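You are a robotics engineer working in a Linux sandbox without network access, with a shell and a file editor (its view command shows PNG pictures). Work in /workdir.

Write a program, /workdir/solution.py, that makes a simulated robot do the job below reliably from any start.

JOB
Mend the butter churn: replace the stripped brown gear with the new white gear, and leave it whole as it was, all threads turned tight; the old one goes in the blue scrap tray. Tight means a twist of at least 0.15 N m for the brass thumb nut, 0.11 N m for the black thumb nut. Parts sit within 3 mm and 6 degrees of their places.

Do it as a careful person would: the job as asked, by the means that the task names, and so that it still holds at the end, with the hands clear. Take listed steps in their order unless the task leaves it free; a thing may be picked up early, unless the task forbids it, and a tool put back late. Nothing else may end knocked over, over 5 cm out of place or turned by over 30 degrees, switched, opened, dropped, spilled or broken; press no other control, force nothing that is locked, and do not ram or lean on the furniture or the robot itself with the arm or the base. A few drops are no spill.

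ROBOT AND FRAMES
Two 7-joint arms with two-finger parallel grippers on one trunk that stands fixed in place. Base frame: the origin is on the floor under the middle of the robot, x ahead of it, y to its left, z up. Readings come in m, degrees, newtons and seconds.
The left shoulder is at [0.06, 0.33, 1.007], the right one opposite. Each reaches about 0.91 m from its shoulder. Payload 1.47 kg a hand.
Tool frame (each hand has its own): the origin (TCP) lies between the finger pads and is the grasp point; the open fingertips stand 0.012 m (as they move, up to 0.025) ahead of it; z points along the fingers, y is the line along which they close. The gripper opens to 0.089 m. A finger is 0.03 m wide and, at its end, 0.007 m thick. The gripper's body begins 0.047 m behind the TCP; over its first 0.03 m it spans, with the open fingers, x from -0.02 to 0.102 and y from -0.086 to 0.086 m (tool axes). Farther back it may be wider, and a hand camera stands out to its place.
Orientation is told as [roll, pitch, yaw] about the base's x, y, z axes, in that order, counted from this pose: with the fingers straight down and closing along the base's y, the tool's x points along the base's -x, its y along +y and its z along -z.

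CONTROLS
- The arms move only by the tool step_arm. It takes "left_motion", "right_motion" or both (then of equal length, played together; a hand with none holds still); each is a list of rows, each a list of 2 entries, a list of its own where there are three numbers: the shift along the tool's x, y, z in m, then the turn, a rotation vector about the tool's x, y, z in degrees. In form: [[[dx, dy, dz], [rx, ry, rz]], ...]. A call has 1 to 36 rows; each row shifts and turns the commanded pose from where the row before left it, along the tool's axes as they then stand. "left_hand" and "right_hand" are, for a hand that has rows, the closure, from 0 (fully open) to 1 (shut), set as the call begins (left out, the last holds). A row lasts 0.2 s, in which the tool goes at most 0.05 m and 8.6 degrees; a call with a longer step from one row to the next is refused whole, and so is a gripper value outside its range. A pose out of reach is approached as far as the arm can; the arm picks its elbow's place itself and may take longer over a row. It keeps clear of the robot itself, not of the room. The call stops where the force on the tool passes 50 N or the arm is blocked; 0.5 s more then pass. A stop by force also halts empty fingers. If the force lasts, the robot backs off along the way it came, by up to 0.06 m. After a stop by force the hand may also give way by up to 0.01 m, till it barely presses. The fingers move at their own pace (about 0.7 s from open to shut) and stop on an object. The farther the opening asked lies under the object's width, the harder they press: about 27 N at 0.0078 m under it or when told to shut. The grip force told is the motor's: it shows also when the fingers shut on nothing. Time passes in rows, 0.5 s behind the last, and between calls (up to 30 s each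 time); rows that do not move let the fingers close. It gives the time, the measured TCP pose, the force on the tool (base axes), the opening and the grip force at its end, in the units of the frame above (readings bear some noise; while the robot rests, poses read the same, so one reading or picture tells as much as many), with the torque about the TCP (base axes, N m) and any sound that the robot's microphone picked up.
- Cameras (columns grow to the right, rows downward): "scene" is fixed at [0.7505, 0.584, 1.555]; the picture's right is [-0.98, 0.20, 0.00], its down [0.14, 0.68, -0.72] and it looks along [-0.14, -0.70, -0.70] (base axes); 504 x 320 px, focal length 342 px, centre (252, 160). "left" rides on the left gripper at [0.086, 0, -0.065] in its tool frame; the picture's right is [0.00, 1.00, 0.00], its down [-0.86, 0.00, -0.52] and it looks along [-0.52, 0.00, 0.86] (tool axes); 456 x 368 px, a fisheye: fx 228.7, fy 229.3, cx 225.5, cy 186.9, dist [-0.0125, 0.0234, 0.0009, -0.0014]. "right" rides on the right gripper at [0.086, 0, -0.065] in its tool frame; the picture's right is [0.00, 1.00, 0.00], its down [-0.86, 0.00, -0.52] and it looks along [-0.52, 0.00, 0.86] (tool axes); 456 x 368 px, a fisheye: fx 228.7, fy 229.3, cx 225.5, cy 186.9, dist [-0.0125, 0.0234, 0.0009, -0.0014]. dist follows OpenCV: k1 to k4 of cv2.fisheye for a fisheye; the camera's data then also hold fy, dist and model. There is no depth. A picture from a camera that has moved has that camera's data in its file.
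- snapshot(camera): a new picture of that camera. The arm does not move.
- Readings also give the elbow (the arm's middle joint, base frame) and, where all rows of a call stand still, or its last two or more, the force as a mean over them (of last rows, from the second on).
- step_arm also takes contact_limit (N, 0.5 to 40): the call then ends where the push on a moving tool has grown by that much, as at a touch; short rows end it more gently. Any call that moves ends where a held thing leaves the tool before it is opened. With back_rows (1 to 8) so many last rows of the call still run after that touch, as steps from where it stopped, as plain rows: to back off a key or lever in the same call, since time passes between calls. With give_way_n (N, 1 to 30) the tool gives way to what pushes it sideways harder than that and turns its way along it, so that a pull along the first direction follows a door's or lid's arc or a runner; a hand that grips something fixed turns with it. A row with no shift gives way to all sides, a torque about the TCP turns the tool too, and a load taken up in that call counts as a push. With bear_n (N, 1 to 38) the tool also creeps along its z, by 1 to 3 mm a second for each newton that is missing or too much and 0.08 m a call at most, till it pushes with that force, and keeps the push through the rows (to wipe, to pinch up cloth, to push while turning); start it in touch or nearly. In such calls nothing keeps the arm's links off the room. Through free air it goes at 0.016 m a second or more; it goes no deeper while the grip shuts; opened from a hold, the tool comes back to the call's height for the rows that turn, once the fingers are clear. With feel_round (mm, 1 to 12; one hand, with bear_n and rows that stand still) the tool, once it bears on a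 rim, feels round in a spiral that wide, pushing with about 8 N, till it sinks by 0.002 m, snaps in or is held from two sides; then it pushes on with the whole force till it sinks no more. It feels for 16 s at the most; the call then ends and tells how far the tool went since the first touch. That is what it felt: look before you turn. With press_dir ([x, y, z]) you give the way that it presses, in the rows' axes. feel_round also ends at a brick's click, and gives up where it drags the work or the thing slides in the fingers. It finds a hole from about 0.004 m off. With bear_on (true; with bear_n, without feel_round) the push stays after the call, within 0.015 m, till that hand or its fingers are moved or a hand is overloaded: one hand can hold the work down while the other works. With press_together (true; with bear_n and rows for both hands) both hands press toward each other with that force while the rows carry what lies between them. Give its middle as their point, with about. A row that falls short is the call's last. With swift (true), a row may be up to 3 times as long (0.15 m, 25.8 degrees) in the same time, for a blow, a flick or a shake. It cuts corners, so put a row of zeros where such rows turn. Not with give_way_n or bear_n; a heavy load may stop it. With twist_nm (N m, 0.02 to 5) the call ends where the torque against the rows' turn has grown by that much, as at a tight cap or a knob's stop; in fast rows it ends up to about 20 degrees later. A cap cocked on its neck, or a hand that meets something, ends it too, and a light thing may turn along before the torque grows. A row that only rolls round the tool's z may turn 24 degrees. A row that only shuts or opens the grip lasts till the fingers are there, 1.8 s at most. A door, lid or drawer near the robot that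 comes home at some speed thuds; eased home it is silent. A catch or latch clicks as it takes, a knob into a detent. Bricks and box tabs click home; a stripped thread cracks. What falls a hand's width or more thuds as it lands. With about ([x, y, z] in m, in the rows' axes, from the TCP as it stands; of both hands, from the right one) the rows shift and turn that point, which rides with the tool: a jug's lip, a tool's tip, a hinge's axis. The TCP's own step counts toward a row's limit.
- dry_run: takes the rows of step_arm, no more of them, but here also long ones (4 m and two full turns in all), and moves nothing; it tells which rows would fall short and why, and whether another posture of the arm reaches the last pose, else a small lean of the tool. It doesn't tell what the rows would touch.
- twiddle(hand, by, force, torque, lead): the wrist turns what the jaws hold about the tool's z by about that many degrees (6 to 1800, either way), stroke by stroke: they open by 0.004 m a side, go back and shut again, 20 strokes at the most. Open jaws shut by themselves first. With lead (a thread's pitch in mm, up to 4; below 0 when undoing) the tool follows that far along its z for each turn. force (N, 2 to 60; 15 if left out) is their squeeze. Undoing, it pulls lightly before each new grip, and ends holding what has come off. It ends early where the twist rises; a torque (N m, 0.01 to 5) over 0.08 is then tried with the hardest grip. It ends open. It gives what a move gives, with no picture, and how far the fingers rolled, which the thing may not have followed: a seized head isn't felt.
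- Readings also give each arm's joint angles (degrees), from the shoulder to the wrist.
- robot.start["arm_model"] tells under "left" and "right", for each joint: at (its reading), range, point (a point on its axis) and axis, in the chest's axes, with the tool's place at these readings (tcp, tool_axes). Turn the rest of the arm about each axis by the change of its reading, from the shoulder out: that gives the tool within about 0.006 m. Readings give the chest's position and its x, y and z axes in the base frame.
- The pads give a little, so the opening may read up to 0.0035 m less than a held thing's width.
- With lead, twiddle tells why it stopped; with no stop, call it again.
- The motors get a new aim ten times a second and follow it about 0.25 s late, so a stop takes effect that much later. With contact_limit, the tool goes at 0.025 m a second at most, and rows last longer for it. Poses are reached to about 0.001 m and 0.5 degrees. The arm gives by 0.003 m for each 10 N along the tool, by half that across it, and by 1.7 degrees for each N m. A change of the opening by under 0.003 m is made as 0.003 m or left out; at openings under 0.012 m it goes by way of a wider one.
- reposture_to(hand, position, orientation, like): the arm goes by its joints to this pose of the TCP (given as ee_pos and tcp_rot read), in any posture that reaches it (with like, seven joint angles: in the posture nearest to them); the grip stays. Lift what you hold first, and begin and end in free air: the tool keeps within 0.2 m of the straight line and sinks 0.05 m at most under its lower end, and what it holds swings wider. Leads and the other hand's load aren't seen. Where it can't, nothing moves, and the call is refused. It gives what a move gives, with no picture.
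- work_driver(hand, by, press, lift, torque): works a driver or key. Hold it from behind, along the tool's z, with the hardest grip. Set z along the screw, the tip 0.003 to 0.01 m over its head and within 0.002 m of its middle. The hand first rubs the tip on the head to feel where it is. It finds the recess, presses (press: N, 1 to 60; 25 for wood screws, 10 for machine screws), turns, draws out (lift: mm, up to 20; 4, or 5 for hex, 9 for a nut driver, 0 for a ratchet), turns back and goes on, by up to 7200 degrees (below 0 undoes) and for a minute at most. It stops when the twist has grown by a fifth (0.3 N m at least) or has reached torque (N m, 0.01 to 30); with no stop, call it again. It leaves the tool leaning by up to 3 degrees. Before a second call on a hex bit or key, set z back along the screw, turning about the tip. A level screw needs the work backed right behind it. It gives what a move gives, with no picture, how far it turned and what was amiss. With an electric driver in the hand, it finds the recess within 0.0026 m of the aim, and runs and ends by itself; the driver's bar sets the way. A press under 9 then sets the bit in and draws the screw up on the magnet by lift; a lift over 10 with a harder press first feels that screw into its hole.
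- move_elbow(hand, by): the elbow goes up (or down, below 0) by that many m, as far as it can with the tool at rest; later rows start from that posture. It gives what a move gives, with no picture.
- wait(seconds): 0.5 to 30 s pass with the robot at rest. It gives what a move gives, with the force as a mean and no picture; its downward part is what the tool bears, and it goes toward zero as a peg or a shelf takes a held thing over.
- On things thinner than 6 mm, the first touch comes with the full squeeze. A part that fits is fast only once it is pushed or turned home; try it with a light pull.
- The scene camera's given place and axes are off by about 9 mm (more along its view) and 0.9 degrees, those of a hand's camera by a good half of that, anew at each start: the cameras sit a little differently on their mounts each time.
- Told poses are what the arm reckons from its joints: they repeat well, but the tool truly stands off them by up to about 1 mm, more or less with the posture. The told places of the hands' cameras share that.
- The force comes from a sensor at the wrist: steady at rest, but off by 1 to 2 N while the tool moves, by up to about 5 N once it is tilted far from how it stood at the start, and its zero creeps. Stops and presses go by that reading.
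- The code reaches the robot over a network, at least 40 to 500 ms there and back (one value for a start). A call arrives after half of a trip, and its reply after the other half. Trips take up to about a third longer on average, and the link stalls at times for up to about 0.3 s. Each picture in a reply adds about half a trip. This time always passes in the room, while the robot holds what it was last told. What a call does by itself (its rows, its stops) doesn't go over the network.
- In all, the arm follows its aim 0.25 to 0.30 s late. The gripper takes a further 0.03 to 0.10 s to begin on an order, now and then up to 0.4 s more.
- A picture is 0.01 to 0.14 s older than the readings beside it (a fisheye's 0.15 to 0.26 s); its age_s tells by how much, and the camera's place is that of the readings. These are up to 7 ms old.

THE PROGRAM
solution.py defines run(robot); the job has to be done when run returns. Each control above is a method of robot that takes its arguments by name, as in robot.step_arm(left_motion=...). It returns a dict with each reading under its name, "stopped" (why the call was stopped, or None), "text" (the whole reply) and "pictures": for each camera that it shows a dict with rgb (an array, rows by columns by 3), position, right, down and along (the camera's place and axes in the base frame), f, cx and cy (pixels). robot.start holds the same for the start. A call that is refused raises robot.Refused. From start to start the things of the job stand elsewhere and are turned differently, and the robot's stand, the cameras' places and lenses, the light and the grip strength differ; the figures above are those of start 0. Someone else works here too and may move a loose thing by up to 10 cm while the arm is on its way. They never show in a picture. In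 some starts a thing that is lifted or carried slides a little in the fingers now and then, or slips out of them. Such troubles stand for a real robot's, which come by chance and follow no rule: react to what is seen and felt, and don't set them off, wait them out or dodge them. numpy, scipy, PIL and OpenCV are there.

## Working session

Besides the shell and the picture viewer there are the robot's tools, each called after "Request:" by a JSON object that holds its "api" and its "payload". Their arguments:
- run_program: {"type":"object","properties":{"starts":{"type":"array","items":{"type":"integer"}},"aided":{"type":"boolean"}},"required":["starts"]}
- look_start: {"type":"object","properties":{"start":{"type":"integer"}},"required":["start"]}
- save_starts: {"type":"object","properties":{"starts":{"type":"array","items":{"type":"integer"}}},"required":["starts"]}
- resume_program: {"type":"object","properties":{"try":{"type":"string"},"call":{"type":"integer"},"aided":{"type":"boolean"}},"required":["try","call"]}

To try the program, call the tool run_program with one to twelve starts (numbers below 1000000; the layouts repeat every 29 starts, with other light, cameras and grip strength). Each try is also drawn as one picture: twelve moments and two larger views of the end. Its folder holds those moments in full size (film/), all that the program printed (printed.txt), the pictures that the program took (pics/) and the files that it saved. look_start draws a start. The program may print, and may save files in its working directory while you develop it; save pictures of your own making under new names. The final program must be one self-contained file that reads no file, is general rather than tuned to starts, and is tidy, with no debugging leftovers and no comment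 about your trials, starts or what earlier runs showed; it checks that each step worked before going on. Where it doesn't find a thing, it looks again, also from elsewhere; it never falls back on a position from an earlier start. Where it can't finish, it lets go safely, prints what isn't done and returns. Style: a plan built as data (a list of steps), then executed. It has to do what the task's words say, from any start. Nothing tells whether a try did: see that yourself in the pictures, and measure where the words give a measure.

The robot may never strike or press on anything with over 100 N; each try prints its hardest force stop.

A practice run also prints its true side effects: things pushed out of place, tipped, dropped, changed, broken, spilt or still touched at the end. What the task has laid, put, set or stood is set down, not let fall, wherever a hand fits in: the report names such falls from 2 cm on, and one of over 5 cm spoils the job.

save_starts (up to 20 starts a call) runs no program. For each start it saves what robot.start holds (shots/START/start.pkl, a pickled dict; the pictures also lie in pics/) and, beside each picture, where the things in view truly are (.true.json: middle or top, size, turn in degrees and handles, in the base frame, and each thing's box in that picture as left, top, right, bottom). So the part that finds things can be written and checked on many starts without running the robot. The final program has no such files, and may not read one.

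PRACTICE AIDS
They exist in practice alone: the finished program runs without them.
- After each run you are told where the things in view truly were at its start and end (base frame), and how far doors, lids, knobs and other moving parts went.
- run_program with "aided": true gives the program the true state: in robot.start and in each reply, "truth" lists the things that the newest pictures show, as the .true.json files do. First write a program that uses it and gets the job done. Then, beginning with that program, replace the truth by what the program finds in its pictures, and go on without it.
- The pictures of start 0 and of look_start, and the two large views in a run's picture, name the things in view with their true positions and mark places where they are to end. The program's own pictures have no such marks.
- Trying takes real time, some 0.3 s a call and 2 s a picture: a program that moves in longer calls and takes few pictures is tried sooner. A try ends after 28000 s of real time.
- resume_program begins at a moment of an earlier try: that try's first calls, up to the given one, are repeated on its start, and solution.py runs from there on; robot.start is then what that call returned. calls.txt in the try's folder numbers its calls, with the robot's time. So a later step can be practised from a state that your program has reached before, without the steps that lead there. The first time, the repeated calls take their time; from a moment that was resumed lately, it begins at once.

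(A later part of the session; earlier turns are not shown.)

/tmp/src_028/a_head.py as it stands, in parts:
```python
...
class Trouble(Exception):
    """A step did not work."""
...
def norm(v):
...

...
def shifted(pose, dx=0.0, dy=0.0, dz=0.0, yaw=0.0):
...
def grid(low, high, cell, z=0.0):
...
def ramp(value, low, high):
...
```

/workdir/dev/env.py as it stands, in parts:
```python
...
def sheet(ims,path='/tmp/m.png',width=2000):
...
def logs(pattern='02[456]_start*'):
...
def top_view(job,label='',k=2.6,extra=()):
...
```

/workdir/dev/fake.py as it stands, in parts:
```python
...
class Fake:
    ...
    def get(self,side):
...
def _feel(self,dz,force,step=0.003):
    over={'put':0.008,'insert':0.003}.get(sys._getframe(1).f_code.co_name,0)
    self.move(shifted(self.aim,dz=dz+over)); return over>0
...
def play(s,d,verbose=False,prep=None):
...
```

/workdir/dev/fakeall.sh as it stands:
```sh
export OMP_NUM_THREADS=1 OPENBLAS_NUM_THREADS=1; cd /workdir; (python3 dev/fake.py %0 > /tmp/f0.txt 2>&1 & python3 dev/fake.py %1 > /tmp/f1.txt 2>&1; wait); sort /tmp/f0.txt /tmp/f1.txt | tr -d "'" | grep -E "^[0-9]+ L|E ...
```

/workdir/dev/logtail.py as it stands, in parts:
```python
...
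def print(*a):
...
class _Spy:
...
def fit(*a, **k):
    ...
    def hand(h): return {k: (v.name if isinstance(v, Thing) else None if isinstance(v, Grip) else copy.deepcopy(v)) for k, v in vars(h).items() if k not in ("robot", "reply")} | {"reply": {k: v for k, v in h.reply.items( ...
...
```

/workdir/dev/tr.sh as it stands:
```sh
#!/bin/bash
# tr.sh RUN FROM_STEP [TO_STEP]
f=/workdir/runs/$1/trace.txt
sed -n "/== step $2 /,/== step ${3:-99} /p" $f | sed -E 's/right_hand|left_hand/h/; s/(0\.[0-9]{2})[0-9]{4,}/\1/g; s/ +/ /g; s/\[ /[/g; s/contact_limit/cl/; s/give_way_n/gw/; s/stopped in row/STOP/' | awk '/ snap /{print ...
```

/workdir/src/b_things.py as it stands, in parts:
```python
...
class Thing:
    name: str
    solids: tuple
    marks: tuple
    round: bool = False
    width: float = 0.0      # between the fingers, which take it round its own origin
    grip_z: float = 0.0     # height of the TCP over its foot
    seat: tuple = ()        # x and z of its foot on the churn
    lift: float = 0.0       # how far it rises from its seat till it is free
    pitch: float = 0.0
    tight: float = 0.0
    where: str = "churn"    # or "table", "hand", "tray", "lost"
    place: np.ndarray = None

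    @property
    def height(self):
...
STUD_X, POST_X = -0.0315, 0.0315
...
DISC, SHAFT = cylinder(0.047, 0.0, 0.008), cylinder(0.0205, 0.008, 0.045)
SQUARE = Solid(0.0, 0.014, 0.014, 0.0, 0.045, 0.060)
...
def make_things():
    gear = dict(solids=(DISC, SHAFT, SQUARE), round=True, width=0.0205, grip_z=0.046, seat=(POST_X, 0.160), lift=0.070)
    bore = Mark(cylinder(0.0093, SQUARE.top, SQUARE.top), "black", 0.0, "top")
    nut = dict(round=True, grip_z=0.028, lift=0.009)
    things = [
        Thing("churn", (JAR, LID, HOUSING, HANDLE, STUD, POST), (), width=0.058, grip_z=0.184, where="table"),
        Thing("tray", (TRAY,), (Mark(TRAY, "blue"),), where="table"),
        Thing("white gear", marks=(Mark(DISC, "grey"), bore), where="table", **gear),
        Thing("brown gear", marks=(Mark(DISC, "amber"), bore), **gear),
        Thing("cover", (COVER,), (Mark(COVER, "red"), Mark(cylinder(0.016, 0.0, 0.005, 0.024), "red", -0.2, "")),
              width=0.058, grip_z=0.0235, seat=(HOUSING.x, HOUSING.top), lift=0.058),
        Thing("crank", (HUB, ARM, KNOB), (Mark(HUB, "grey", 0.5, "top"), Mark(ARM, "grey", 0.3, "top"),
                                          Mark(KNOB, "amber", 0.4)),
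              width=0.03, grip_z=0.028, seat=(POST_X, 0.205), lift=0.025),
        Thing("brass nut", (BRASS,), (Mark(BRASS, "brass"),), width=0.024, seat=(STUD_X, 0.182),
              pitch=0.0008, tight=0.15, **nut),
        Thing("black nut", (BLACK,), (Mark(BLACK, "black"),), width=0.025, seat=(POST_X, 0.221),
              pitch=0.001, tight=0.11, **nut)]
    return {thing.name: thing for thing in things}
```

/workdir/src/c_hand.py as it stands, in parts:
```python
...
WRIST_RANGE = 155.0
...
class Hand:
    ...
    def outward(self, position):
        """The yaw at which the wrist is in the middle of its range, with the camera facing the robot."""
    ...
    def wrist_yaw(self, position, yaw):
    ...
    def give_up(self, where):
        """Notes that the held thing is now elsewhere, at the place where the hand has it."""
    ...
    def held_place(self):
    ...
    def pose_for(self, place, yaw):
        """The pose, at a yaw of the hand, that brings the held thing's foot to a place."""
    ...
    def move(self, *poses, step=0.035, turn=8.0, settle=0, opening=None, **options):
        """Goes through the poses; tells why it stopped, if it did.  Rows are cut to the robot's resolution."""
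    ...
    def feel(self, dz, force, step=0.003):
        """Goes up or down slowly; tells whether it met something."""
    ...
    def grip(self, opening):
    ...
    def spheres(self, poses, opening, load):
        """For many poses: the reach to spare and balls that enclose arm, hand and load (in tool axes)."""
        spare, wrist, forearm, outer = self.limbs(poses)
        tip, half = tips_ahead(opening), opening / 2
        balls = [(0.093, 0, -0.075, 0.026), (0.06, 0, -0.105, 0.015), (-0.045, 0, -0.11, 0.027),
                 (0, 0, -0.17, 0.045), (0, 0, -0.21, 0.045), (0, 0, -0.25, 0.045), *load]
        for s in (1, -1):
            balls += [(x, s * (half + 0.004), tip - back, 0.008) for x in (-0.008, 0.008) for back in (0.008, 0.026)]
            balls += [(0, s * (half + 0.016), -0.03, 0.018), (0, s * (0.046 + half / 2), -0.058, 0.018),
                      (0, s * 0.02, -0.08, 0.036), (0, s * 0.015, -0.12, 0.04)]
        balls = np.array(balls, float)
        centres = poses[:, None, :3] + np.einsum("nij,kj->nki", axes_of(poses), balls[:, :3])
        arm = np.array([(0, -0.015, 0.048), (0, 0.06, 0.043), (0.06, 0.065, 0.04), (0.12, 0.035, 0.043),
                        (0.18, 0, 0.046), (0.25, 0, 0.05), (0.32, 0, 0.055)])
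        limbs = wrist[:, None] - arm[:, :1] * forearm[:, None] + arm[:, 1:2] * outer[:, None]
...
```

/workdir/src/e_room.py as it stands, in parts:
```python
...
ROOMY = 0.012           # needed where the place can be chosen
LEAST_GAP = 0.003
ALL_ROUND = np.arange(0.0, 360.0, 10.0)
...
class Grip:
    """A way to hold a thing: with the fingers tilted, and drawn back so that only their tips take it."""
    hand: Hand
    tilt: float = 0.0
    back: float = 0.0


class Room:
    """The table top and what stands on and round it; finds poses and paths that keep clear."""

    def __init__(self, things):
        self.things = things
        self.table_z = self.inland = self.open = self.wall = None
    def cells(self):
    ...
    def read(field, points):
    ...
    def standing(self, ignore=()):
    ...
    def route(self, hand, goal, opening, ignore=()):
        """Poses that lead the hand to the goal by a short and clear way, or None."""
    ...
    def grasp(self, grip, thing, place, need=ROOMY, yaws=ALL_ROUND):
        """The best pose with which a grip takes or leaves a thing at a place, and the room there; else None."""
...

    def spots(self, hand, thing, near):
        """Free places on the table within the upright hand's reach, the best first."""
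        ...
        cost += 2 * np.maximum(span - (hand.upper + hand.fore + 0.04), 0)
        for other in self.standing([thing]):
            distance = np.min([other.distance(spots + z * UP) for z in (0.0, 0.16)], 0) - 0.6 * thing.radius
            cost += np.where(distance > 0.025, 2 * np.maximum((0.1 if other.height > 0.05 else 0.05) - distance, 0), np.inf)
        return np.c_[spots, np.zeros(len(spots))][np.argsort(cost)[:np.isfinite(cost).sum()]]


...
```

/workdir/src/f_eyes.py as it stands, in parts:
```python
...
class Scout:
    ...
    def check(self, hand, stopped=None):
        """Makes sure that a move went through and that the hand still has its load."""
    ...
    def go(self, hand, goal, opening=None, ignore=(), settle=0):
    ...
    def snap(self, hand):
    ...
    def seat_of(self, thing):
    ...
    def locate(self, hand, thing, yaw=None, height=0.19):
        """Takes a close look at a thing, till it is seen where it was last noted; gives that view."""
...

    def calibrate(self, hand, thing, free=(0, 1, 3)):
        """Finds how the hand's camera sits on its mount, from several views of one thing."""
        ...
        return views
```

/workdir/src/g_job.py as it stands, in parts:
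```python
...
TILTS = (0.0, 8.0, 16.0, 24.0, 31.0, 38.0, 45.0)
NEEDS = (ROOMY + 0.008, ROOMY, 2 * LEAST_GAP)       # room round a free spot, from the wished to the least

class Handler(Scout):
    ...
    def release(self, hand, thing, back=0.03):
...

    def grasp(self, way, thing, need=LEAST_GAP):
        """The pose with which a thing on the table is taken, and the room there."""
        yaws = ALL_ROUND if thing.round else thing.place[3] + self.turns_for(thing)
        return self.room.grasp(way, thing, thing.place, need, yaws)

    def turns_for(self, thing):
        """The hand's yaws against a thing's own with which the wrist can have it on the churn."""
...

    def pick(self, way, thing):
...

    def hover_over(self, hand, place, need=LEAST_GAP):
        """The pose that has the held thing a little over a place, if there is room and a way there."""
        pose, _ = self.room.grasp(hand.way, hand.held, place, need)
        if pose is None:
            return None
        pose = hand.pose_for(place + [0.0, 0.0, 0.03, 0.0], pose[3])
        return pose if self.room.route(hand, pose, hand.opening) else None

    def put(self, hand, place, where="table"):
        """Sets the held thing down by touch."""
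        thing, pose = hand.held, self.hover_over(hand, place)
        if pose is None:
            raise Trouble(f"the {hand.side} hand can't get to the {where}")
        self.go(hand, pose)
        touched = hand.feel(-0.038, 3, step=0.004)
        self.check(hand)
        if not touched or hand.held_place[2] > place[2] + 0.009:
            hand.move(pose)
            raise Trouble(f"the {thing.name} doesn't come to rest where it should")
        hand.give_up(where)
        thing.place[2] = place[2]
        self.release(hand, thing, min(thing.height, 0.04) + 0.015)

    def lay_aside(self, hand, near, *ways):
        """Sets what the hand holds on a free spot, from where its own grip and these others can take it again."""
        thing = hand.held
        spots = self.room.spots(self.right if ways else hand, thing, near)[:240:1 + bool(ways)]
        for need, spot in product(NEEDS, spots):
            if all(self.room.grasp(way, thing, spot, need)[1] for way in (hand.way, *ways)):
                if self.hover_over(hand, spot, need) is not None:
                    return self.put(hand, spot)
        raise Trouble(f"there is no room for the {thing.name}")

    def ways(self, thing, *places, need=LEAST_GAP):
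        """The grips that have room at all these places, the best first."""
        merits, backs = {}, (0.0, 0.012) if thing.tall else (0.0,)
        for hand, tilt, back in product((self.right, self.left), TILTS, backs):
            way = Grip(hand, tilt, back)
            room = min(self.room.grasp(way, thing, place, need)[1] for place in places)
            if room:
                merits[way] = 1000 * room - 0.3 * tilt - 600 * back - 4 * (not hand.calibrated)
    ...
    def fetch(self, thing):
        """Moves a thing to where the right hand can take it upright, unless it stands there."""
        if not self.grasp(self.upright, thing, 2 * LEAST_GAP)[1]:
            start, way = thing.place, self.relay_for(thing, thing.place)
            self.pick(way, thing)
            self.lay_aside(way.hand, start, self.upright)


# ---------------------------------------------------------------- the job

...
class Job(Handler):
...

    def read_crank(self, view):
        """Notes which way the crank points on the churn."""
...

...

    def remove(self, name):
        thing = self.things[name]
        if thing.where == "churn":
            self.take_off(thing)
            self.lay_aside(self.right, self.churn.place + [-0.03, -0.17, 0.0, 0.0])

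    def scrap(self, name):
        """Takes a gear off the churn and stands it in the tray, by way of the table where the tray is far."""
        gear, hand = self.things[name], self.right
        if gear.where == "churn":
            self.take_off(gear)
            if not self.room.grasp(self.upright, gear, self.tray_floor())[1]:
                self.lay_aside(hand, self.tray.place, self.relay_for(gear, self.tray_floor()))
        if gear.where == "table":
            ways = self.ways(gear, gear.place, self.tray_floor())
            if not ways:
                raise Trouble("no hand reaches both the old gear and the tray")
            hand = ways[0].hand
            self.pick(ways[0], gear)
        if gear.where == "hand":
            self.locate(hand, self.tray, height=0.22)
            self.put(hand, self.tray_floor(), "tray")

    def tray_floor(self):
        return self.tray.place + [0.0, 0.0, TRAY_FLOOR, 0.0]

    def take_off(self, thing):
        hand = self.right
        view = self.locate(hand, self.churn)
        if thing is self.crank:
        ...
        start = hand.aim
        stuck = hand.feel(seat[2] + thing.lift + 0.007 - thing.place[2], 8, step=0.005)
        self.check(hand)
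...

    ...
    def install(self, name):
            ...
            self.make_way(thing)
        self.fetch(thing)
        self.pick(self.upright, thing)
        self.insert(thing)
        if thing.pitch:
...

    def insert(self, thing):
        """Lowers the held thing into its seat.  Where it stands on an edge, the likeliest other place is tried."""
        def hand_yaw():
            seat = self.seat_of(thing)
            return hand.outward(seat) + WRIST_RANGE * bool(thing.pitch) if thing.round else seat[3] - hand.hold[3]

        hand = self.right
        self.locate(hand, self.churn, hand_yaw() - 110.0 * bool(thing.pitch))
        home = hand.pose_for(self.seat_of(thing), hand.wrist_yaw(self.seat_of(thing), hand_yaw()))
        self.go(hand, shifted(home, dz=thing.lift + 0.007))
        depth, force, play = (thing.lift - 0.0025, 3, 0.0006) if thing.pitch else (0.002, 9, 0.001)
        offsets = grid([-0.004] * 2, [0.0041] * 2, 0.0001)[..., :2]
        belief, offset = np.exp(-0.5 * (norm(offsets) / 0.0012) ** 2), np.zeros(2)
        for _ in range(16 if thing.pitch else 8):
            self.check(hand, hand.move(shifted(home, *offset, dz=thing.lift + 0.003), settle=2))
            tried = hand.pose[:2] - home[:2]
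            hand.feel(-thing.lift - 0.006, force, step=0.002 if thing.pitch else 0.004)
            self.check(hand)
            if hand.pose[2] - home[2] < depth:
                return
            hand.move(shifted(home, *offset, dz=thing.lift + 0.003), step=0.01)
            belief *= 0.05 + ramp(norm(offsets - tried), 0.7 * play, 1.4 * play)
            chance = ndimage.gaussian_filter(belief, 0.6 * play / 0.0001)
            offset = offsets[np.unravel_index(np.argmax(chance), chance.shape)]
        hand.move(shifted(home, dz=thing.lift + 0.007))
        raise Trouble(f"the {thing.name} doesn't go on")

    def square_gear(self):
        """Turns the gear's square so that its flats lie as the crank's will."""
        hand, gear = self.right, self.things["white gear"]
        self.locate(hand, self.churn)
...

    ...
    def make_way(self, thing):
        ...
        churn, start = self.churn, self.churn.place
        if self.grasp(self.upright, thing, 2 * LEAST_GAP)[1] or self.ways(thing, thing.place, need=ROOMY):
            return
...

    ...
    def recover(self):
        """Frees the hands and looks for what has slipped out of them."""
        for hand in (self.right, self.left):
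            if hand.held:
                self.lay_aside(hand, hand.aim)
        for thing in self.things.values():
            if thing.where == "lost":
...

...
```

```bash
cd /workdir && python3 - <<'EOF'
def sub(path, old, new, count=1):
    s=open(path).read(); assert old in s, (path, old); open(path,'w').write(s.replace(old,new,count))
sub('src/c_hand.py','''        arm = np.array([(0, -0.015, 0.048), (0, 0.06, 0.043), (0.06, 0.065, 0.04), (0.12, 0.035, 0.043),
                        (0.18, 0, 0.046), (0.25, 0, 0.05), (0.32, 0, 0.055)])''','''        arm = np.array([(0, -0.015, 0.048), (0, 0.04, 0.05), (0, 0.085, 0.047), (0.06, 0.09, 0.035),
                        (0.12, 0.075, 0.035), (0.18, 0.035, 0.048), (0.25, 0, 0.056), (0.32, 0, 0.058)])''')
EOF
bash dev/fakeall.sh | cut -c1-130; W=330 bash dev/tr.sh 029_start63 6 7 | grep -v "search\|note" | cut -c1-190 | head -24;  W=330 bash dev/tr.sh 029_start63 10 11 | grep -v "search\|note" | sed -E 's/\[(whiteg|churnc|thumbn|browng)[^]]*\][^]]*\]//g' | cut -c1-170 | head -36
```

```text
30 L1 ok [brown:l0/30, white:l16/30] rows 933 8s
31 L2 ok [brown:r8/30, white:r45/24] rows 846 6s
32 L3 ok [brown:l16/30, white:r8/13] rows 966 8s
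33 L4 ok [brown:l8/30, white:r31/30] rows 940 9s
34 L5 ok [brown:l16/30, white:r31/29] rows 944 10s
35 L6 ok [brown:l45/30, white:l0/30] rows 1041 8s
36 L7 ok [brown:l0/30, churn[ 0.  0. 30.], white:r45/18, churn[  0.   0. -30.]] rows 1076 8s
37 L8 ok [brown:l8/30, white:l8/30] rows 1002 7s
38 L9 ok [brown:l8/30, white:l16/30] rows 945 7s
39 L10 ok [brown:l16/30, white:l0/30] rows 937 6s
40 L11 ok [brown:l0/30] rows 950 8s
41 L12 ok [brown:l16/30, white:r8/30] rows 975 7s
42 L13 ok [brown:l31/30] rows 924 6s
43 L14 ok [brown:r8/30] rows 773 5s
44 L15 ok [brown:l0/30, white:l0/30] rows 948 7s
45 L16 ok [] rows 772 6s
46 L17 ok [brown:l16/30, churn[-0.04 -0.05  0.  ], white:r45+/19, churn[0.04 0.05 0.  ]] rows 1082 7s
47 L18 ok [brown:l0/30] rows 970 6s
48 L19 ok [brown:l0/30, white:l24/30] rows 981 8s
49 L20 FAIL put the brown gear in the tray: the brown gear cant be brought where it has to go [] rows 357 5s
50 L21 ok [brown:r24/30] rows 832 5s
51 L22 ok [brown:r16/30] rows 793 6s
52 L23 ok [brown:l0/30, white:l31/30] rows 970 7s
53 L24 ok [brown:l0/30, white:l31/30] rows 930 8s
54 L25 ok [brown:l38/30, white:r16/30] rows 941 8s
55 L26 ok [brown:l8/30, white:r16/30] rows 941 8s
56 L27 ok [brown:r16/30] rows 834 6s
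57 L28 ok [brown:r24/30, white:r24/30] rows 845 8s
58 L0 ok [brown:r8/30, white:l38/30] rows 938 9s
== step 6 remove ('cover',)
#154 t392 r locate>go>move 13r {} p[0.5984 -0.2357 1.042 ] r[0.1 -0.1 -169.5] F[-0.2 -1.1 0. ] T[0.15 -0.02 -0.02] w0.05 j3 6.6 
#155 snap 10 remove>take_off>locate>snap [buttec [0.688 -0.193 0.855] -126 0] [whiteg [0.849 -0.252 0.77] -127 0] [gearc [0.665 -0.225 0.917] -126 0] [churnc [0.697 -0.454 0.762] 170 0] [thu
 fit 1.0 [0.6686 -0.2173 0.7397 234.4753] 
#156 t395 r come_down>go>move 9r {'h': 0.05} p[0.6644 -0.2232 0.9491] r[0.2 0. -125.5] F[-0.3 -1. -0.1] T[0.13 -0.04 -0.02] w0.084 j3 11.4 
#157 t397 r take_off>come_down>move 4r {'cl': 5} p[0.6642 -0.2231 0.9345] r[0.2 0. -125.5] F[-0.4 -0.8 0. ] T[0.11 -0.05 -0.02] w0.084 j3 11.4 
#158 t399 r take_off>seize>shut_gently 6r {'gw': 1, 'h': 1.0} p[0.6644 -0.2232 0.936 ] r[-0.2 -0.2 -125.5] F[-0.4 -0.8 0.3] T[0.11 -0.03 -0.03] w0.058 j3 11.4 
#159 t401 r take_off>feel>move 13r {'cl': 8} p[0.6642 -0.2235 0.9574] r[-0.2 -0.2 -125.5] F[-0.4 -0.7 -0.3] T[0.08 -0.04 -0.02] w0.0248 j3 11.5 STOP 5 (right hand): the held thing left the t
#160 t402 r take_off>check>grip 1r {'h': 0.05} p[0.6641 -0.2235 0.9575] r[-0.1 -0.1 -125.5] F[-0.5 -0.7 0. ] T[0.09 -0.06 -0.03] w0.0836 j3 11.5 
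#161 t404 r check>feel>move 7r {'cl': 5} p[0.6639 -0.2238 0.9875] r[-0.1 -0.1 -125.5] F[-0.3 -1. 0. ] T[0.14 -0.04 -0.02] w0.0836 j3 11.6 
Trouble at 'take off the cover': the cover has slipped out of the right hand
== step 6 remove ('cover',)
#162 t407 r locate>go>move 9r {} p[0.5994 -0.235 1.041 ] r[-0.1 -0.2 -169.4] F[-0.2 -0.9 -0.1] T[0.12 -0.02 -0.02] w0.0836 j3 6.4 
#163 snap 11 remove>take_off>locate>snap [buttec [0.688 -0.193 0.855] -126 0] [whiteg [0.849 -0.252 0.77] -127 0] [gearc [0.664 -0.225 0.917] -126 0] [churnc [0.697 -0.454 0.762] 170 0] [thu
 fit 1.0 [0.6676 -0.2169 0.7397 235.0973] 
#164 t410 r come_down>go>move 9r {'h': 0.05} p[0.6629 -0.2232 0.9491] r[0.3 0. -125. ] F[-0.3 -1. -0.1] T[0.13 -0.03 -0.01] w0.0836 j3 11.3 
#165 t411 r take_off>come_down>move 4r {'cl': 5} p[0.6631 -0.2234 0.9357] r[0.3 0. -125. ] F[-0.4 -0.9 -0.1] T[0.13 -0.05 -0.01] w0.0836 j3 11.2 
#166 t413 r take_off>seize>shut_gently 6r {'gw': 1, 'h': 1.0} p[0.664 -0.2237 0.9359] r[0.2 0.1 -125.2] F[-0.3 -1.1 0.4] T[0.14 -0.12 -0.03] w0.0584 j3 11.2 
#167 t416 r take_off>feel>move 13r {'cl': 8} p[0.6634 -0.2234 0.9995] r[0.1 0. -125.1] F[-0.2 -1. -1.9] T[0.13 -0.02 -0.01] w0.0584 j3 11.4 
#168 t421 r put>go>move 15r {} p[0.6546 -0.5501 0.7918] r[-0.3 -0.2 150.2] F[-0.5 -1. -2. ] T[0.15 -0.04 -0.02] w0.0584 j3 -7.7 
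#169 t424 r put>feel>move 10r {'cl': 3} p[0.6554 -0.5509 0.7643] r[-0.3 -0.1 150.2] F[-0.4 -0.9 -0.5] T[0.06 -0.07 -0.01] w0.0584 j3 -7.4 STOP 9 (right hand): the force on the tool changed b
#170 t425 r put>release>grip 1r {'h': 0.05} p[0.6553 -0.5499 0.7641] r[-0.3 -0.1 150.2] F[-0.2 -1. -0.2] T[0.14 -0.02 -0.01] w0.0836 j3 -7.4 
#171 t426 r put>release>move 1r {} p[0.6551 -0.5497 0.7895] r[-0.3 0. 150.2] F[-0.1 -0.9 0.2] T[0.12 0. -0.02] w0.0836 j3 -7.7 
== step 7 scrap ('brown gear',)
== step 10 install ('cover',)
#227 t548 r locate>go>move 13r {} p[0.5986 -0.5173 0.8803] r[0. 0. 150.5] F[-0.2 -0.9 0. ] T[0.12 -0.03 -0.02] w0.046 j3 -19.1 
#228 snap 22 install>pick>locate>snap [buttec [0.687 -0.193 0.855] -127 0]  [gearc [0.655 -0.551 0.745] 150 0]    
 fit 1.0 [0.6549 -0.5503 0.7397 150.4347] 
#229 t551 r come_down>go>move 7r {'h': 0.05} p[0.6551 -0.5504 0.7885] r[0. 0. 150.5] F[-0.5 -1. -0.2] T[0.13 -0.07 -0.02] w0.084 j3 -16.0 
#230 t553 r pick>come_down>move 7r {'cl': 5} p[0.6553 -0.5505 0.7639] r[0. 0. 150.5] F[-0.7 -1. 0.1] T[0.12 -0.09 -0.02] w0.084 j3 -15.3 
#231 t555 r pick>seize>grip 1r {'h': 1.0} p[0.6549 -0.5507 0.7638] r[0.1 0. 150.5] F[-0.6 -0.9 0.3] T[0.15 0.02 -0.03] w0.0584 j3 -15.4 
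#232 t556 r install>pick>move 3r {} p[0.6554 -0.5508 0.7891] r[0.1 0. 150.5] F[-0.5 -1. -0.3] T[0.13 -0.06 -0.02] w0.0357 j3 -15.9 STOP 3 (right hand): the held thing lef
#233 t558 r pick>check>grip 1r {'h': 0.05} p[0.6554 -0.5508 0.7892] r[0.1 0. 150.5] F[-0.6 -0.9 -0.2] T[0.12 -0.09 -0.02] w0.0844 j3 -15.8 
#234 t560 r check>feel>move 7r {'cl': 5} p[0.6556 -0.5506 0.8197] r[0.1 0.1 150.5] F[-0.5 -1.1 -0.2] T[0.14 -0.08 -0.02] w0.0844 j3 -16.4 
Trouble at 'fit the cover': the cover has slipped out of the right hand
#235 t562 r locate>go>move 6r {} p[0.5888 -0.5262 0.8524] r[0.1 12.1 159.4] F[-0.6 -0.9 -0.1] T[0.12 -0.08 0.02] w0.0844 j3 -17.1 
#236 snap 23 recover>retrieve>locate>snap [buttec [0.687 -0.193 0.855] -127 0]  [gearc [0.655 -0.552 0.745] 151 0]    
 fit 1.0 [0.655 -0.5514 0.7397 151.498 ] 
== step 10 install ('cover',)
#237 t564 r locate>go>move 5r {} p[0.5973 -0.5196 0.8795] r[-0.3 0.1 151.8] F[-0.4 -0.9 -0.1] T[0.12 -0.06 -0.02] w0.0844 j3 -18.2 
#238 snap 24 install>pick>locate>snap [buttec [0.687 -0.193 0.855] -127 0]  [gearc [0.655 -0.552 0.745] 151 0]    
 fit 1.0 [0.6551 -0.5509 0.7397 151.5844] 
#239 t567 r come_down>go>move 7r {'h': 0.05} p[0.6546 -0.5511 0.788 ] r[-0.3 0.1 151.8] F[-0.4 -0.7 0. ] T[0.09 -0.05 -0.02] w0.0844 j3 -15.2 
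#240 t569 r pick>come_down>move 6r {'cl': 5} p[0.6549 -0.5513 0.7639] r[0.1 0.2 151.3] F[-0.6 -2. 1.4] T[0.21 -0.1 -0.02] w0.0844 j3 -14.9 
#241 t570 r pick>seize>grip 1r {'h': 1.0} p[0.6595 -0.5511 0.7743] r[-0.1 0.8 151.6] F[0.1 -0.7 13.4] T[0.2 0. 0. ] w0.0 j3 -15.0 
#242 t572 r seize>release>grip 1r {'h': 0.05} p[0.6597 -0.5517 0.774 ] r[-0.1 0.6 151.6] F[-0.4 -0.9 -0.1] T[0.11 -0.04 -0.01] w0.0844 j3 -14.9 
#243 t573 r seize>release>move 1r {} p[0.6545 -0.5511 0.793 ] r[0.1 0.2 151.6] F[-0.7 -0.8 0. ] T[0.11 -0.08 -0.02] w0.0844 j3 -15.4 
Trouble at 'fit the cover': the right hand has missed the cover
== step 10 install ('cover',)
#244 t576 r locate>go>move 7r {} p[0.5968 -0.52 0.8799] r[0.1 0.2 151.6] F[-0.4 -1. -0.4] T[0.14 -0.05 -0.02] w0.0844 j3 -18.0 
#245 snap 25 install>pick>locate>snap [buttec [0.687 -0.193 0.855] -127 0]  [gearc [0.714 -0.543 0.745] 148 0]    
 fit 1.0 [0.7139 -0.5404 0.7397 148.5126] 
#246 t578 r locate>go>move 5r {} p[0.6561 -0.5089 0.8793] r[0.1 0.2 151.6] F[-0.6 -0.9 -0.1] T[0.12 -0.09 -0.02] w0.0844 j3 -16.2 
#247 snap 26 install>pick>locate>snap [buttec [0.687 -0.193 0.855] -127 0]  [gearc [0.714 -0.543 0.745] 148 0]    
 fit 1.0 [0.7137 -0.5415 0.7397 148.4659] 
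#248 t580 r come_down>go>move 7r {'h': 0.05} p[0.7136 -0.5418 0.7884] r[0.1 0.1 148.4] F[-0.7 -1. 0. ] T[0.14 -0.1 -0.01] w0.0844 j3 -14.2 
#249 t582 r pick>come_down>move 7r {'cl': 5} p[0.7134 -0.5414 0.763 ] r[0.1 0. 148.5] F[-0.6 -1. 0.2] T[0.14 -0.07 -0.01] w0.0844 j3 -13.8 
#250 t584 r pick>seize>grip 1r {'h': 1.0} p[0.7141 -0.5416 0.7628] r[0.1 0. 148.4] F[-0.4 -1.2 0.1] T[0.14 -0.11 -0.02] w0.058 j3 -13.8 
#251 t586 r install>pick>move 3r {} p[0.7139 -0.5415 0.7881] r[0.1 0. 148.4] F[-0.4 -1. -1.8] T[0.13 -0.04 -0.02] w0.058 j3 -14.0 
#252 t590 r locate>go>move 16r {} p[0.5897 -0.2351 1.0685] r[-0.1 0. -171. ] F[-0.5 -1. -1.5] T[0.14 -0.07 -0.02] w0.058 j3 -3.7 
```

```bash
cd /workdir && cat > /tmp/t.py <<'EOF'
exec(open('/workdir/dev/fake.py').read().split("if __name__")[0])
ims=[]
for s,d in logs():
    if s=='49':
        job,r=play(s,d); print(r); g=job.things['brown gear']
        ways=job.ways(g,job.tray_floor()); print([(w.hand.side,w.tilt,w.back,round(job.room.grasp(w,g,job.tray_floor(),0.003)[1],3)) for w in ways])
        sp=job.room.spots(job.right,g,job.tray_floor()); print(len(sp))
        up=[p for p in sp[:240] if job.room.grasp(job.upright,g,p,0.006)[1]]
        ims.append(top_view(job,'upright',extra=up))
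        ims.append(top_view(job,'left',extra=[p for p in job.room.spots(job.left,g,job.tray_floor())[::2] if job.room.grasp(ways[0],g,p,0.006)[1]]))
sheet(ims)
EOF
python3 /tmp/t.py | grep -v "^above"
```

```text
49 L20 FAIL put the brown gear in the tray: the brown gear can't be brought where it has to go [] rows 357 6s
[('left', 8.0, 0.0, 0.03), ('left', 16.0, 0.0, 0.03), ('left', 0.0, 0.0, np.float64(0.025)), ('left', 24.0, 0.0, 0.03), ('left', 0.0, 0.012, np.float64(0.028)), ('left', 31.0, 0.0, 0.03), ('left', 8.0, 0.012, 0.03), ('left', 38.0, 0.0, 0.03), ('left', 16.0, 0.012, 0.03), ('left', 45.0, 0.0, 0.03), ('left', 24.0, 0.012, 0.03), ('left', 31.0, 0.012, 0.03), ('left', 38.0, 0.012, 0.03), ('left', 45.0, 0.012, 0.03)]
102
```

View /tmp/m.png

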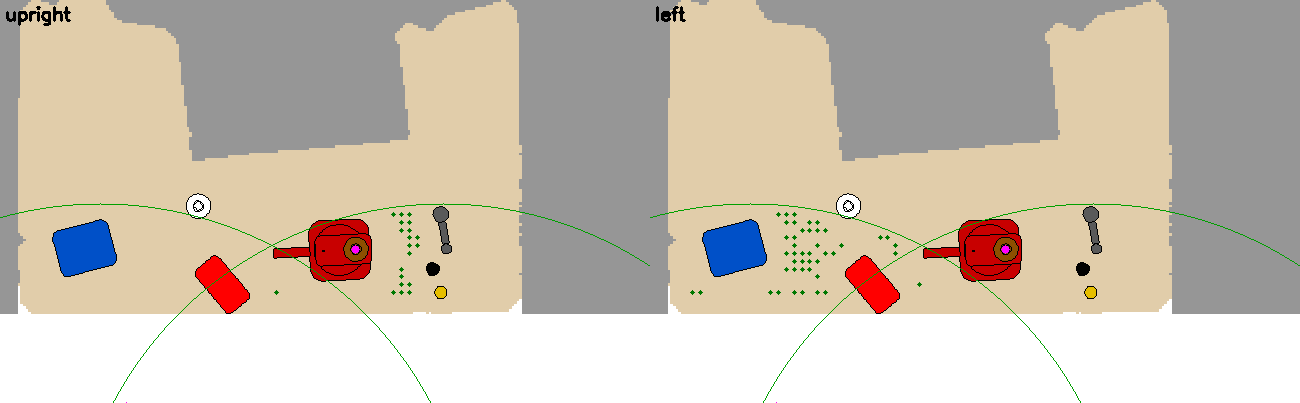

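```bash
cd /workdir && python3 - <<'EOF'
def sub(path, old, new, count=1):
    s=open(path).read(); assert old in s, (path, old); open(path,'w').write(s.replace(old,new,count))
def between(path, a, b, new):
    s=open(path).read(); i=s.index(a); j=s.index(b,i); open(path,'w').write(s[:i]+new+s[j:])
B,E,G='src/b_things.py','src/e_room.py','src/g_job.py'
sub(B,'''    seat: tuple = ()''','''    slack: float = 0.012    # how far it can slide down between the fingers
    seat: tuple = ()''')
sub(B,'''    gear = dict(solids=(DISC, SHAFT, SQUARE), round=True, width=0.0205, grip_z=0.046, seat=(POST_X, 0.160), lift=0.070)
''','''    gear = dict(solids=(DISC, SHAFT, SQUARE), round=True, width=0.0205, grip_z=0.046, slack=0.024,
                seat=(POST_X, 0.160), lift=0.070)
''')
sub(B,'width=0.058, grip_z=0.0235, seat','width=0.058, grip_z=0.0235, slack=0.009, seat')
between(E,'    def spots(','        for other in self.standing([thing]):\n            distance','''    def spots(self, thing, near, grips):
        """Free places on the table that these grips may reach, the best first."""
        spots = self.cells()[::3, ::3].reshape(-1, 3)
        inland = self.read(self.inland, spots) - 0.6 * thing.radius
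        spare = np.min([grip.reach - norm(spots[:, :2] - grip.hand.shoulder[:2]) for grip in grips], 0)
        cost = 0.5 * norm(spots[:, :2] - near[:2]) + 2 * np.maximum(0.05 - inland, 0) + 2 * np.maximum(0.035 - spare, 0)
        cost[(inland < 0.02) | (spare < 0)] = np.inf
''')
sub(E,'''            cost += np.where(distance > 0.025, 2 * np.maximum((0.1 if other.height > 0.05 else 0.05) - distance, 0), np.inf)
        return np.c_[spots, np.zeros(len(spots))][np.argsort(cost)[:np.isfinite(cost).sum()]]
''','''            wanted = 0.1 if other.height > 0.05 else 0.05
            cost += np.where(distance > 0.025, 2 * np.maximum(wanted - distance, 0), np.inf)
        best = np.argsort(cost)[:np.isfinite(cost).sum()]
        return np.c_[spots, np.zeros(len(spots))][np.r_[best[:80], best[80::3]]]
''')
sub(E,'''    back: float = 0.0

''','''    back: float = 0.0

    @property
    def reach(self):
        """About how far from the shoulder it has a thing on the table."""
        return self.hand.upper + self.hand.fore + self.hand.offset - 0.012 + 0.22 * np.sin(np.radians(self.tilt))

''')
between(G,'    def grasp(self, way','    def turns_for','''    def grasp(self, way, thing, need=LEAST_GAP):
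        """The pose with which a thing on the table is taken, and the room there."""
        turns = ALL_ROUND if thing.round else self.turns_for(thing) if way == self.upright else np.array([0.0, 180.0])
        return self.room.grasp(way, thing, thing.place, need, turns + (0.0 if thing.round else thing.place[3]))

''')
between(G,'    def hover_over','# ---------------------------------------------------------------- the job','''    def hover_over(self, hand, place, need=LEAST_GAP):
        """The pose that has the held thing a little over a place, if there is room and a way there."""
        pose, _ = self.room.grasp(hand.way, hand.held, place, need)
        if pose is None:
            return None
        pose = shifted(hand.pose_for(place, pose[3]), dz=hand.held.slack + CLEAR)
        return pose if self.room.route(hand, pose, hand.opening) else None

    def put(self, hand, place, where="table"):
        """Sets the held thing down by touch."""
        thing, pose = hand.held, self.hover_over(hand, place)
        if pose is None:
            raise Trouble(f"the {hand.side} hand can't get to the {where}")
        self.go(hand, pose)
        touched = hand.feel(-thing.slack - CLEAR - 0.008, 3, step=0.004)
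        self.check(hand)
        rests = touched and hand.held_place[2] < place[2] + thing.slack + 0.002
        if not rests or (where == "tray" and not self.in_place(hand, self.tray)):
            hand.move(shifted(pose, dz=0.01))
            raise Trouble(f"the {thing.name} doesn't come to rest where it should")
        hand.give_up(where)
        thing.place[2] = place[2]
        self.release(hand, thing, min(thing.height, 0.04) + 0.015)

    def free_spots(self, thing, near, *ways):
        """Spots where all these grips have room for a thing, and that room; roomy ones first."""
        for need, spot in product(NEEDS, self.room.spots(thing, near, ways)):
            if all(self.room.grasp(way, thing, spot, need)[1] for way in ways):
                yield spot, need

    def lay_aside(self, hand, near, *ways):
        """Sets what the hand holds on a free spot, from where its own grip and these others can take it again."""
        for spot, need in self.free_spots(hand.held, near, hand.way, *ways):
            if self.hover_over(hand, spot, need) is not None:
                return self.put(hand, spot)
        raise Trouble(f"there is no room for the {hand.held.name}")

    def ways(self, thing, place=None, need=LEAST_GAP):
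        """The grips that can take a thing where it is, or else have it at a place; the best first."""
        merits, backs = {}, (0.0, 0.012) if thing.tall else (0.0,)
        for hand, tilt, back in product((self.right, self.left), TILTS, backs):
            way = Grip(hand, tilt, back)
            _, room = self.grasp(way, thing, need) if place is None else self.room.grasp(way, thing, place, need)
            if room:
                merits[way] = 1000 * room - 0.3 * tilt - 600 * back - 4 * (not hand.calibrated)
        return merits

    def relay(self, thing, firsts, lasts):
        """The best of the shortest chains of grips from the first ones to the last, each sharing a spot with the next."""
        def meet(a, b):
            if (a, b) not in known:
                known[a, b] = any(self.free_spots(thing, thing.place, a, b))
            return known[a, b]

        known, bridges = {}, [[]] + [[Grip(self.right, tilt)] for tilt in TILTS[3::2]]
        ends = sorted(product(firsts, lasts), key=lambda ends: -firsts[ends[0]] - lasts[ends[1]])
        chains = [[a] for a, b in ends if a == b] + [[a, *bridge, b] for bridge in bridges for a, b in ends[:6]]
        for chain in chains:
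            if all(map(meet, chain, chain[1:])):
                return chain
        raise Trouble(f"the {thing.name} can't be brought where it has to go")

    def hand_on(self, thing, chain, near):
        """Passes a thing along a chain of grips, by way of the table, till it stands ready for the last one."""
        for way, following in zip(chain, chain[1:]):
            if thing.where != "hand":
                self.pick(way, thing)
            self.lay_aside(way.hand, near, following)


''')
sub(G,'NEEDS = (','CLEAR = 0.016           # between a carried part and what it passes over\nNEEDS = (')
between(G,'    def remove(self','    def tray_floor','''    def remove(self, name):
        thing = self.things[name]
        if thing.where == "churn":
            self.take_off(thing)
        for hand in (self.right, self.left):
            if hand.held is thing:
                self.lay_aside(hand, self.churn.place + [-0.03, -0.17, 0.0, 0.0])

    def scrap(self, name):
        """Takes a gear off the churn and stands it in the tray, by way of the table where the tray is far."""
        gear = self.things[name]
        holder = self.left if self.left.held else self.right
        if gear.where == "hand":
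            self.locate(holder, self.tray, height=0.22)
        firsts = {"churn": {self.upright: 0}, "hand": {holder.way: 0}}.get(gear.where) or self.ways(gear)
        chain = self.relay(gear, firsts, self.ways(gear, self.tray_floor()))
        hand = chain[-1].hand
        if gear.where == "churn":
            if len(chain) == 1:
                self.locate(hand, self.tray, height=0.22)
            self.take_off(gear)
        self.hand_on(gear, chain, self.tray.place)
        if gear.where == "table":
            if hand.calibrated:
                self.locate(hand, self.tray, height=0.22)
            self.pick(chain[-1], gear)
        self.put(hand, self.tray_floor(), "tray")

''')
sub(G,'thing.lift + 0.007 - thing.place[2], 8','thing.lift + CLEAR - thing.place[2], 8')
sub(G,'''        self.fetch(thing)
        self.pick(self.upright, thing)
''','''        if not self.grasp(self.upright, thing, 2 * LEAST_GAP)[1]:
            self.hand_on(thing, self.relay(thing, self.ways(thing), {self.upright: 0}), thing.place)
        seat = self.seat_of(thing)
        self.locate(hand, self.churn, hand.outward(seat) + 45.0 * bool(thing.pitch) if thing.round
                    else seat[3] + self.turns_for(thing)[0])
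        self.pick(self.upright, thing)
''')
between(G,'    def insert(self','    def square_gear','''    def insert(self, thing):
        """Lowers the held thing into its seat.  Where it stands on the post, the likeliest other place is tried."""
        hand, seat = self.right, self.seat_of(thing)
        yaw = hand.outward(seat) + WRIST_RANGE * bool(thing.pitch) if thing.round else seat[3] - hand.hold[3]
        home = hand.pose_for(seat, hand.wrist_yaw(seat, yaw))
        self.go(hand, shifted(home, dz=thing.lift + CLEAR), settle=2)
        force, play = (3, 0.0006) if thing.pitch else (9, 0.001)
        offsets = grid([-0.005] * 2, [0.0051] * 2, 0.0001)[..., :2]
        belief = prior = np.exp(-0.5 * (norm(offsets) / 0.0012) ** 2)
        top = thing.lift
        for _ in range(16 if thing.pitch else 8):
            tried = hand.pose[:2] - home[:2]
            touched = hand.feel(home[2] - 0.007 - hand.aim[2], force, step=0.002 if thing.pitch else 0.004)
            self.check(hand)
            height = hand.pose[2] - home[2]
            if not touched or height < -0.004:
                break
            if height < (top - 0.0025 if thing.pitch else thing.slack):
                return
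            if height > top + 0.002:        # it has slid in the fingers: it may have been in the hole before
                top, belief = height, prior
            belief = belief * (0.05 + ramp(norm(offsets - tried), 0.7 * play, 1.4 * play))
            chance = ndimage.gaussian_filter(belief, 0.6 * play / 0.0001)
            offset = offsets[np.unravel_index(np.argmax(chance), chance.shape)]
            self.check(hand, hand.move(shifted(home, *tried, dz=top + 0.005), step=0.01))
            self.check(hand, hand.move(shifted(home, *offset, dz=top + 0.005), settle=2))
        hand.feel(home[2] + top + CLEAR - hand.aim[2], 8, step=0.005)
        raise Trouble(f"the {thing.name} doesn't go on")

''')
sub(G,'self.ways(thing, thing.place, need=ROOMY)','self.ways(thing, need=ROOMY)',2)
sub(G,'''        """Frees the hands and looks for what has slipped out of them."""
        for hand in (self.right, self.left):
            if hand.held:
                self.lay_aside(hand, hand.aim)
''','''        """Looks for what has slipped out of a hand."""
''')
sub(G,'''"""The grips that can take a thing where it is, or else have it at a place; the best first."""''','''"""The grips that can take a thing where it is, or else have it at a place, each with its merit."""''')
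sub('src/f_eyes.py','''    def calibrate(self''','''    def in_place(self, hand, thing):
        """Whether the hand's camera, from where it is, sees a thing's outline where it was noted."""
        place, share = fit([self.snap(hand)], thing.marks, thing.place, spans=(12, 6, 3))
        print("! in_place", place - thing.place, share)
        return share > 0.3 and norm(place[:2] - thing.place[:2]) < 0.012

    def calibrate(self''')
s=open('dev/fake.py').read()
s=s.replace("'insert':0.003}.get(sys._getframe(1).f_code.co_name,0)","'insert':0.007}.get(sys._getframe(1).f_code.co_name,0)").replace("    def read_crank","    def in_place(self,hand,thing): return True\n    def read_crank")
open('dev/fake.py','w').write(s)
EOF
bash dev/fakeall.sh | cut -c1-150
```

```text
30 L1 ok [brown:l0/30, white:l16/30] rows 970 9s
31 L2 ok [brown:r8/30, white:r45/24] rows 866 6s
32 L3 ok [brown:l16/30, white:r8/13] rows 1011 8s
33 L4 ok [brown:l0/16, white:r31/30] rows 956 8s
34 L5 ok [brown:l16/30, white:r31/29] rows 942 7s
35 L6 ok [brown:l45/30, white:l0/30] rows 1042 8s
36 L7 ok [brown:l0/30, churn[ 0.  0. 30.], white:r45/18, churn[  0.   0. -30.]] rows 1089 7s
37 L8 ok [brown:l8/30, white:l8/30] rows 1029 6s
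38 L9 ok [brown:l8/30, white:l16/30] rows 937 7s
39 L10 ok [brown:l16/30, white:l0/30] rows 950 7s
40 L11 ok [brown:l0/29] rows 972 9s
41 L12 ok [brown:l16/30, white:r8/30] rows 1006 7s
42 L13 ok [brown:l31/30] rows 925 5s
43 L14 ok [] rows 709 4s
44 L15 ok [brown:l0/30, white:l0/30] rows 964 7s
45 L16 ok [] rows 782 6s
46 L17 ok [brown:l16/30, churn[-0.04 -0.05  0.  ], white:r45+/19, churn[0.04 0.05 0.  ]] rows 1076 8s
47 L18 ok [brown:l0/30] rows 964 6s
48 L19 ok [brown:l0/30, white:l24/30] rows 991 7s
49 L20 ok [brown:l24/20, white:l24/30, white:r0/9] rows 979 11s
50 L21 ok [brown:r24/30] rows 850 4s
51 L22 ok [brown:l0/30] rows 858 6s
52 L23 ok [brown:l0/30, white:l31/30] rows 989 6s
53 L24 ok [brown:l16/17, white:l31/30] rows 981 13s
54 L25 ok [brown:l38/30, white:r16/30] rows 957 7s
55 L26 ok [brown:l8/30, white:r16/30] rows 972 7s
56 L27 ok [brown:r16/30] rows 836 6s
57 L28 ok [brown:r24/30, white:r24/30] rows 855 8s
58 L0 ok [brown:r8/30, white:l38/30] rows 938 8s
```

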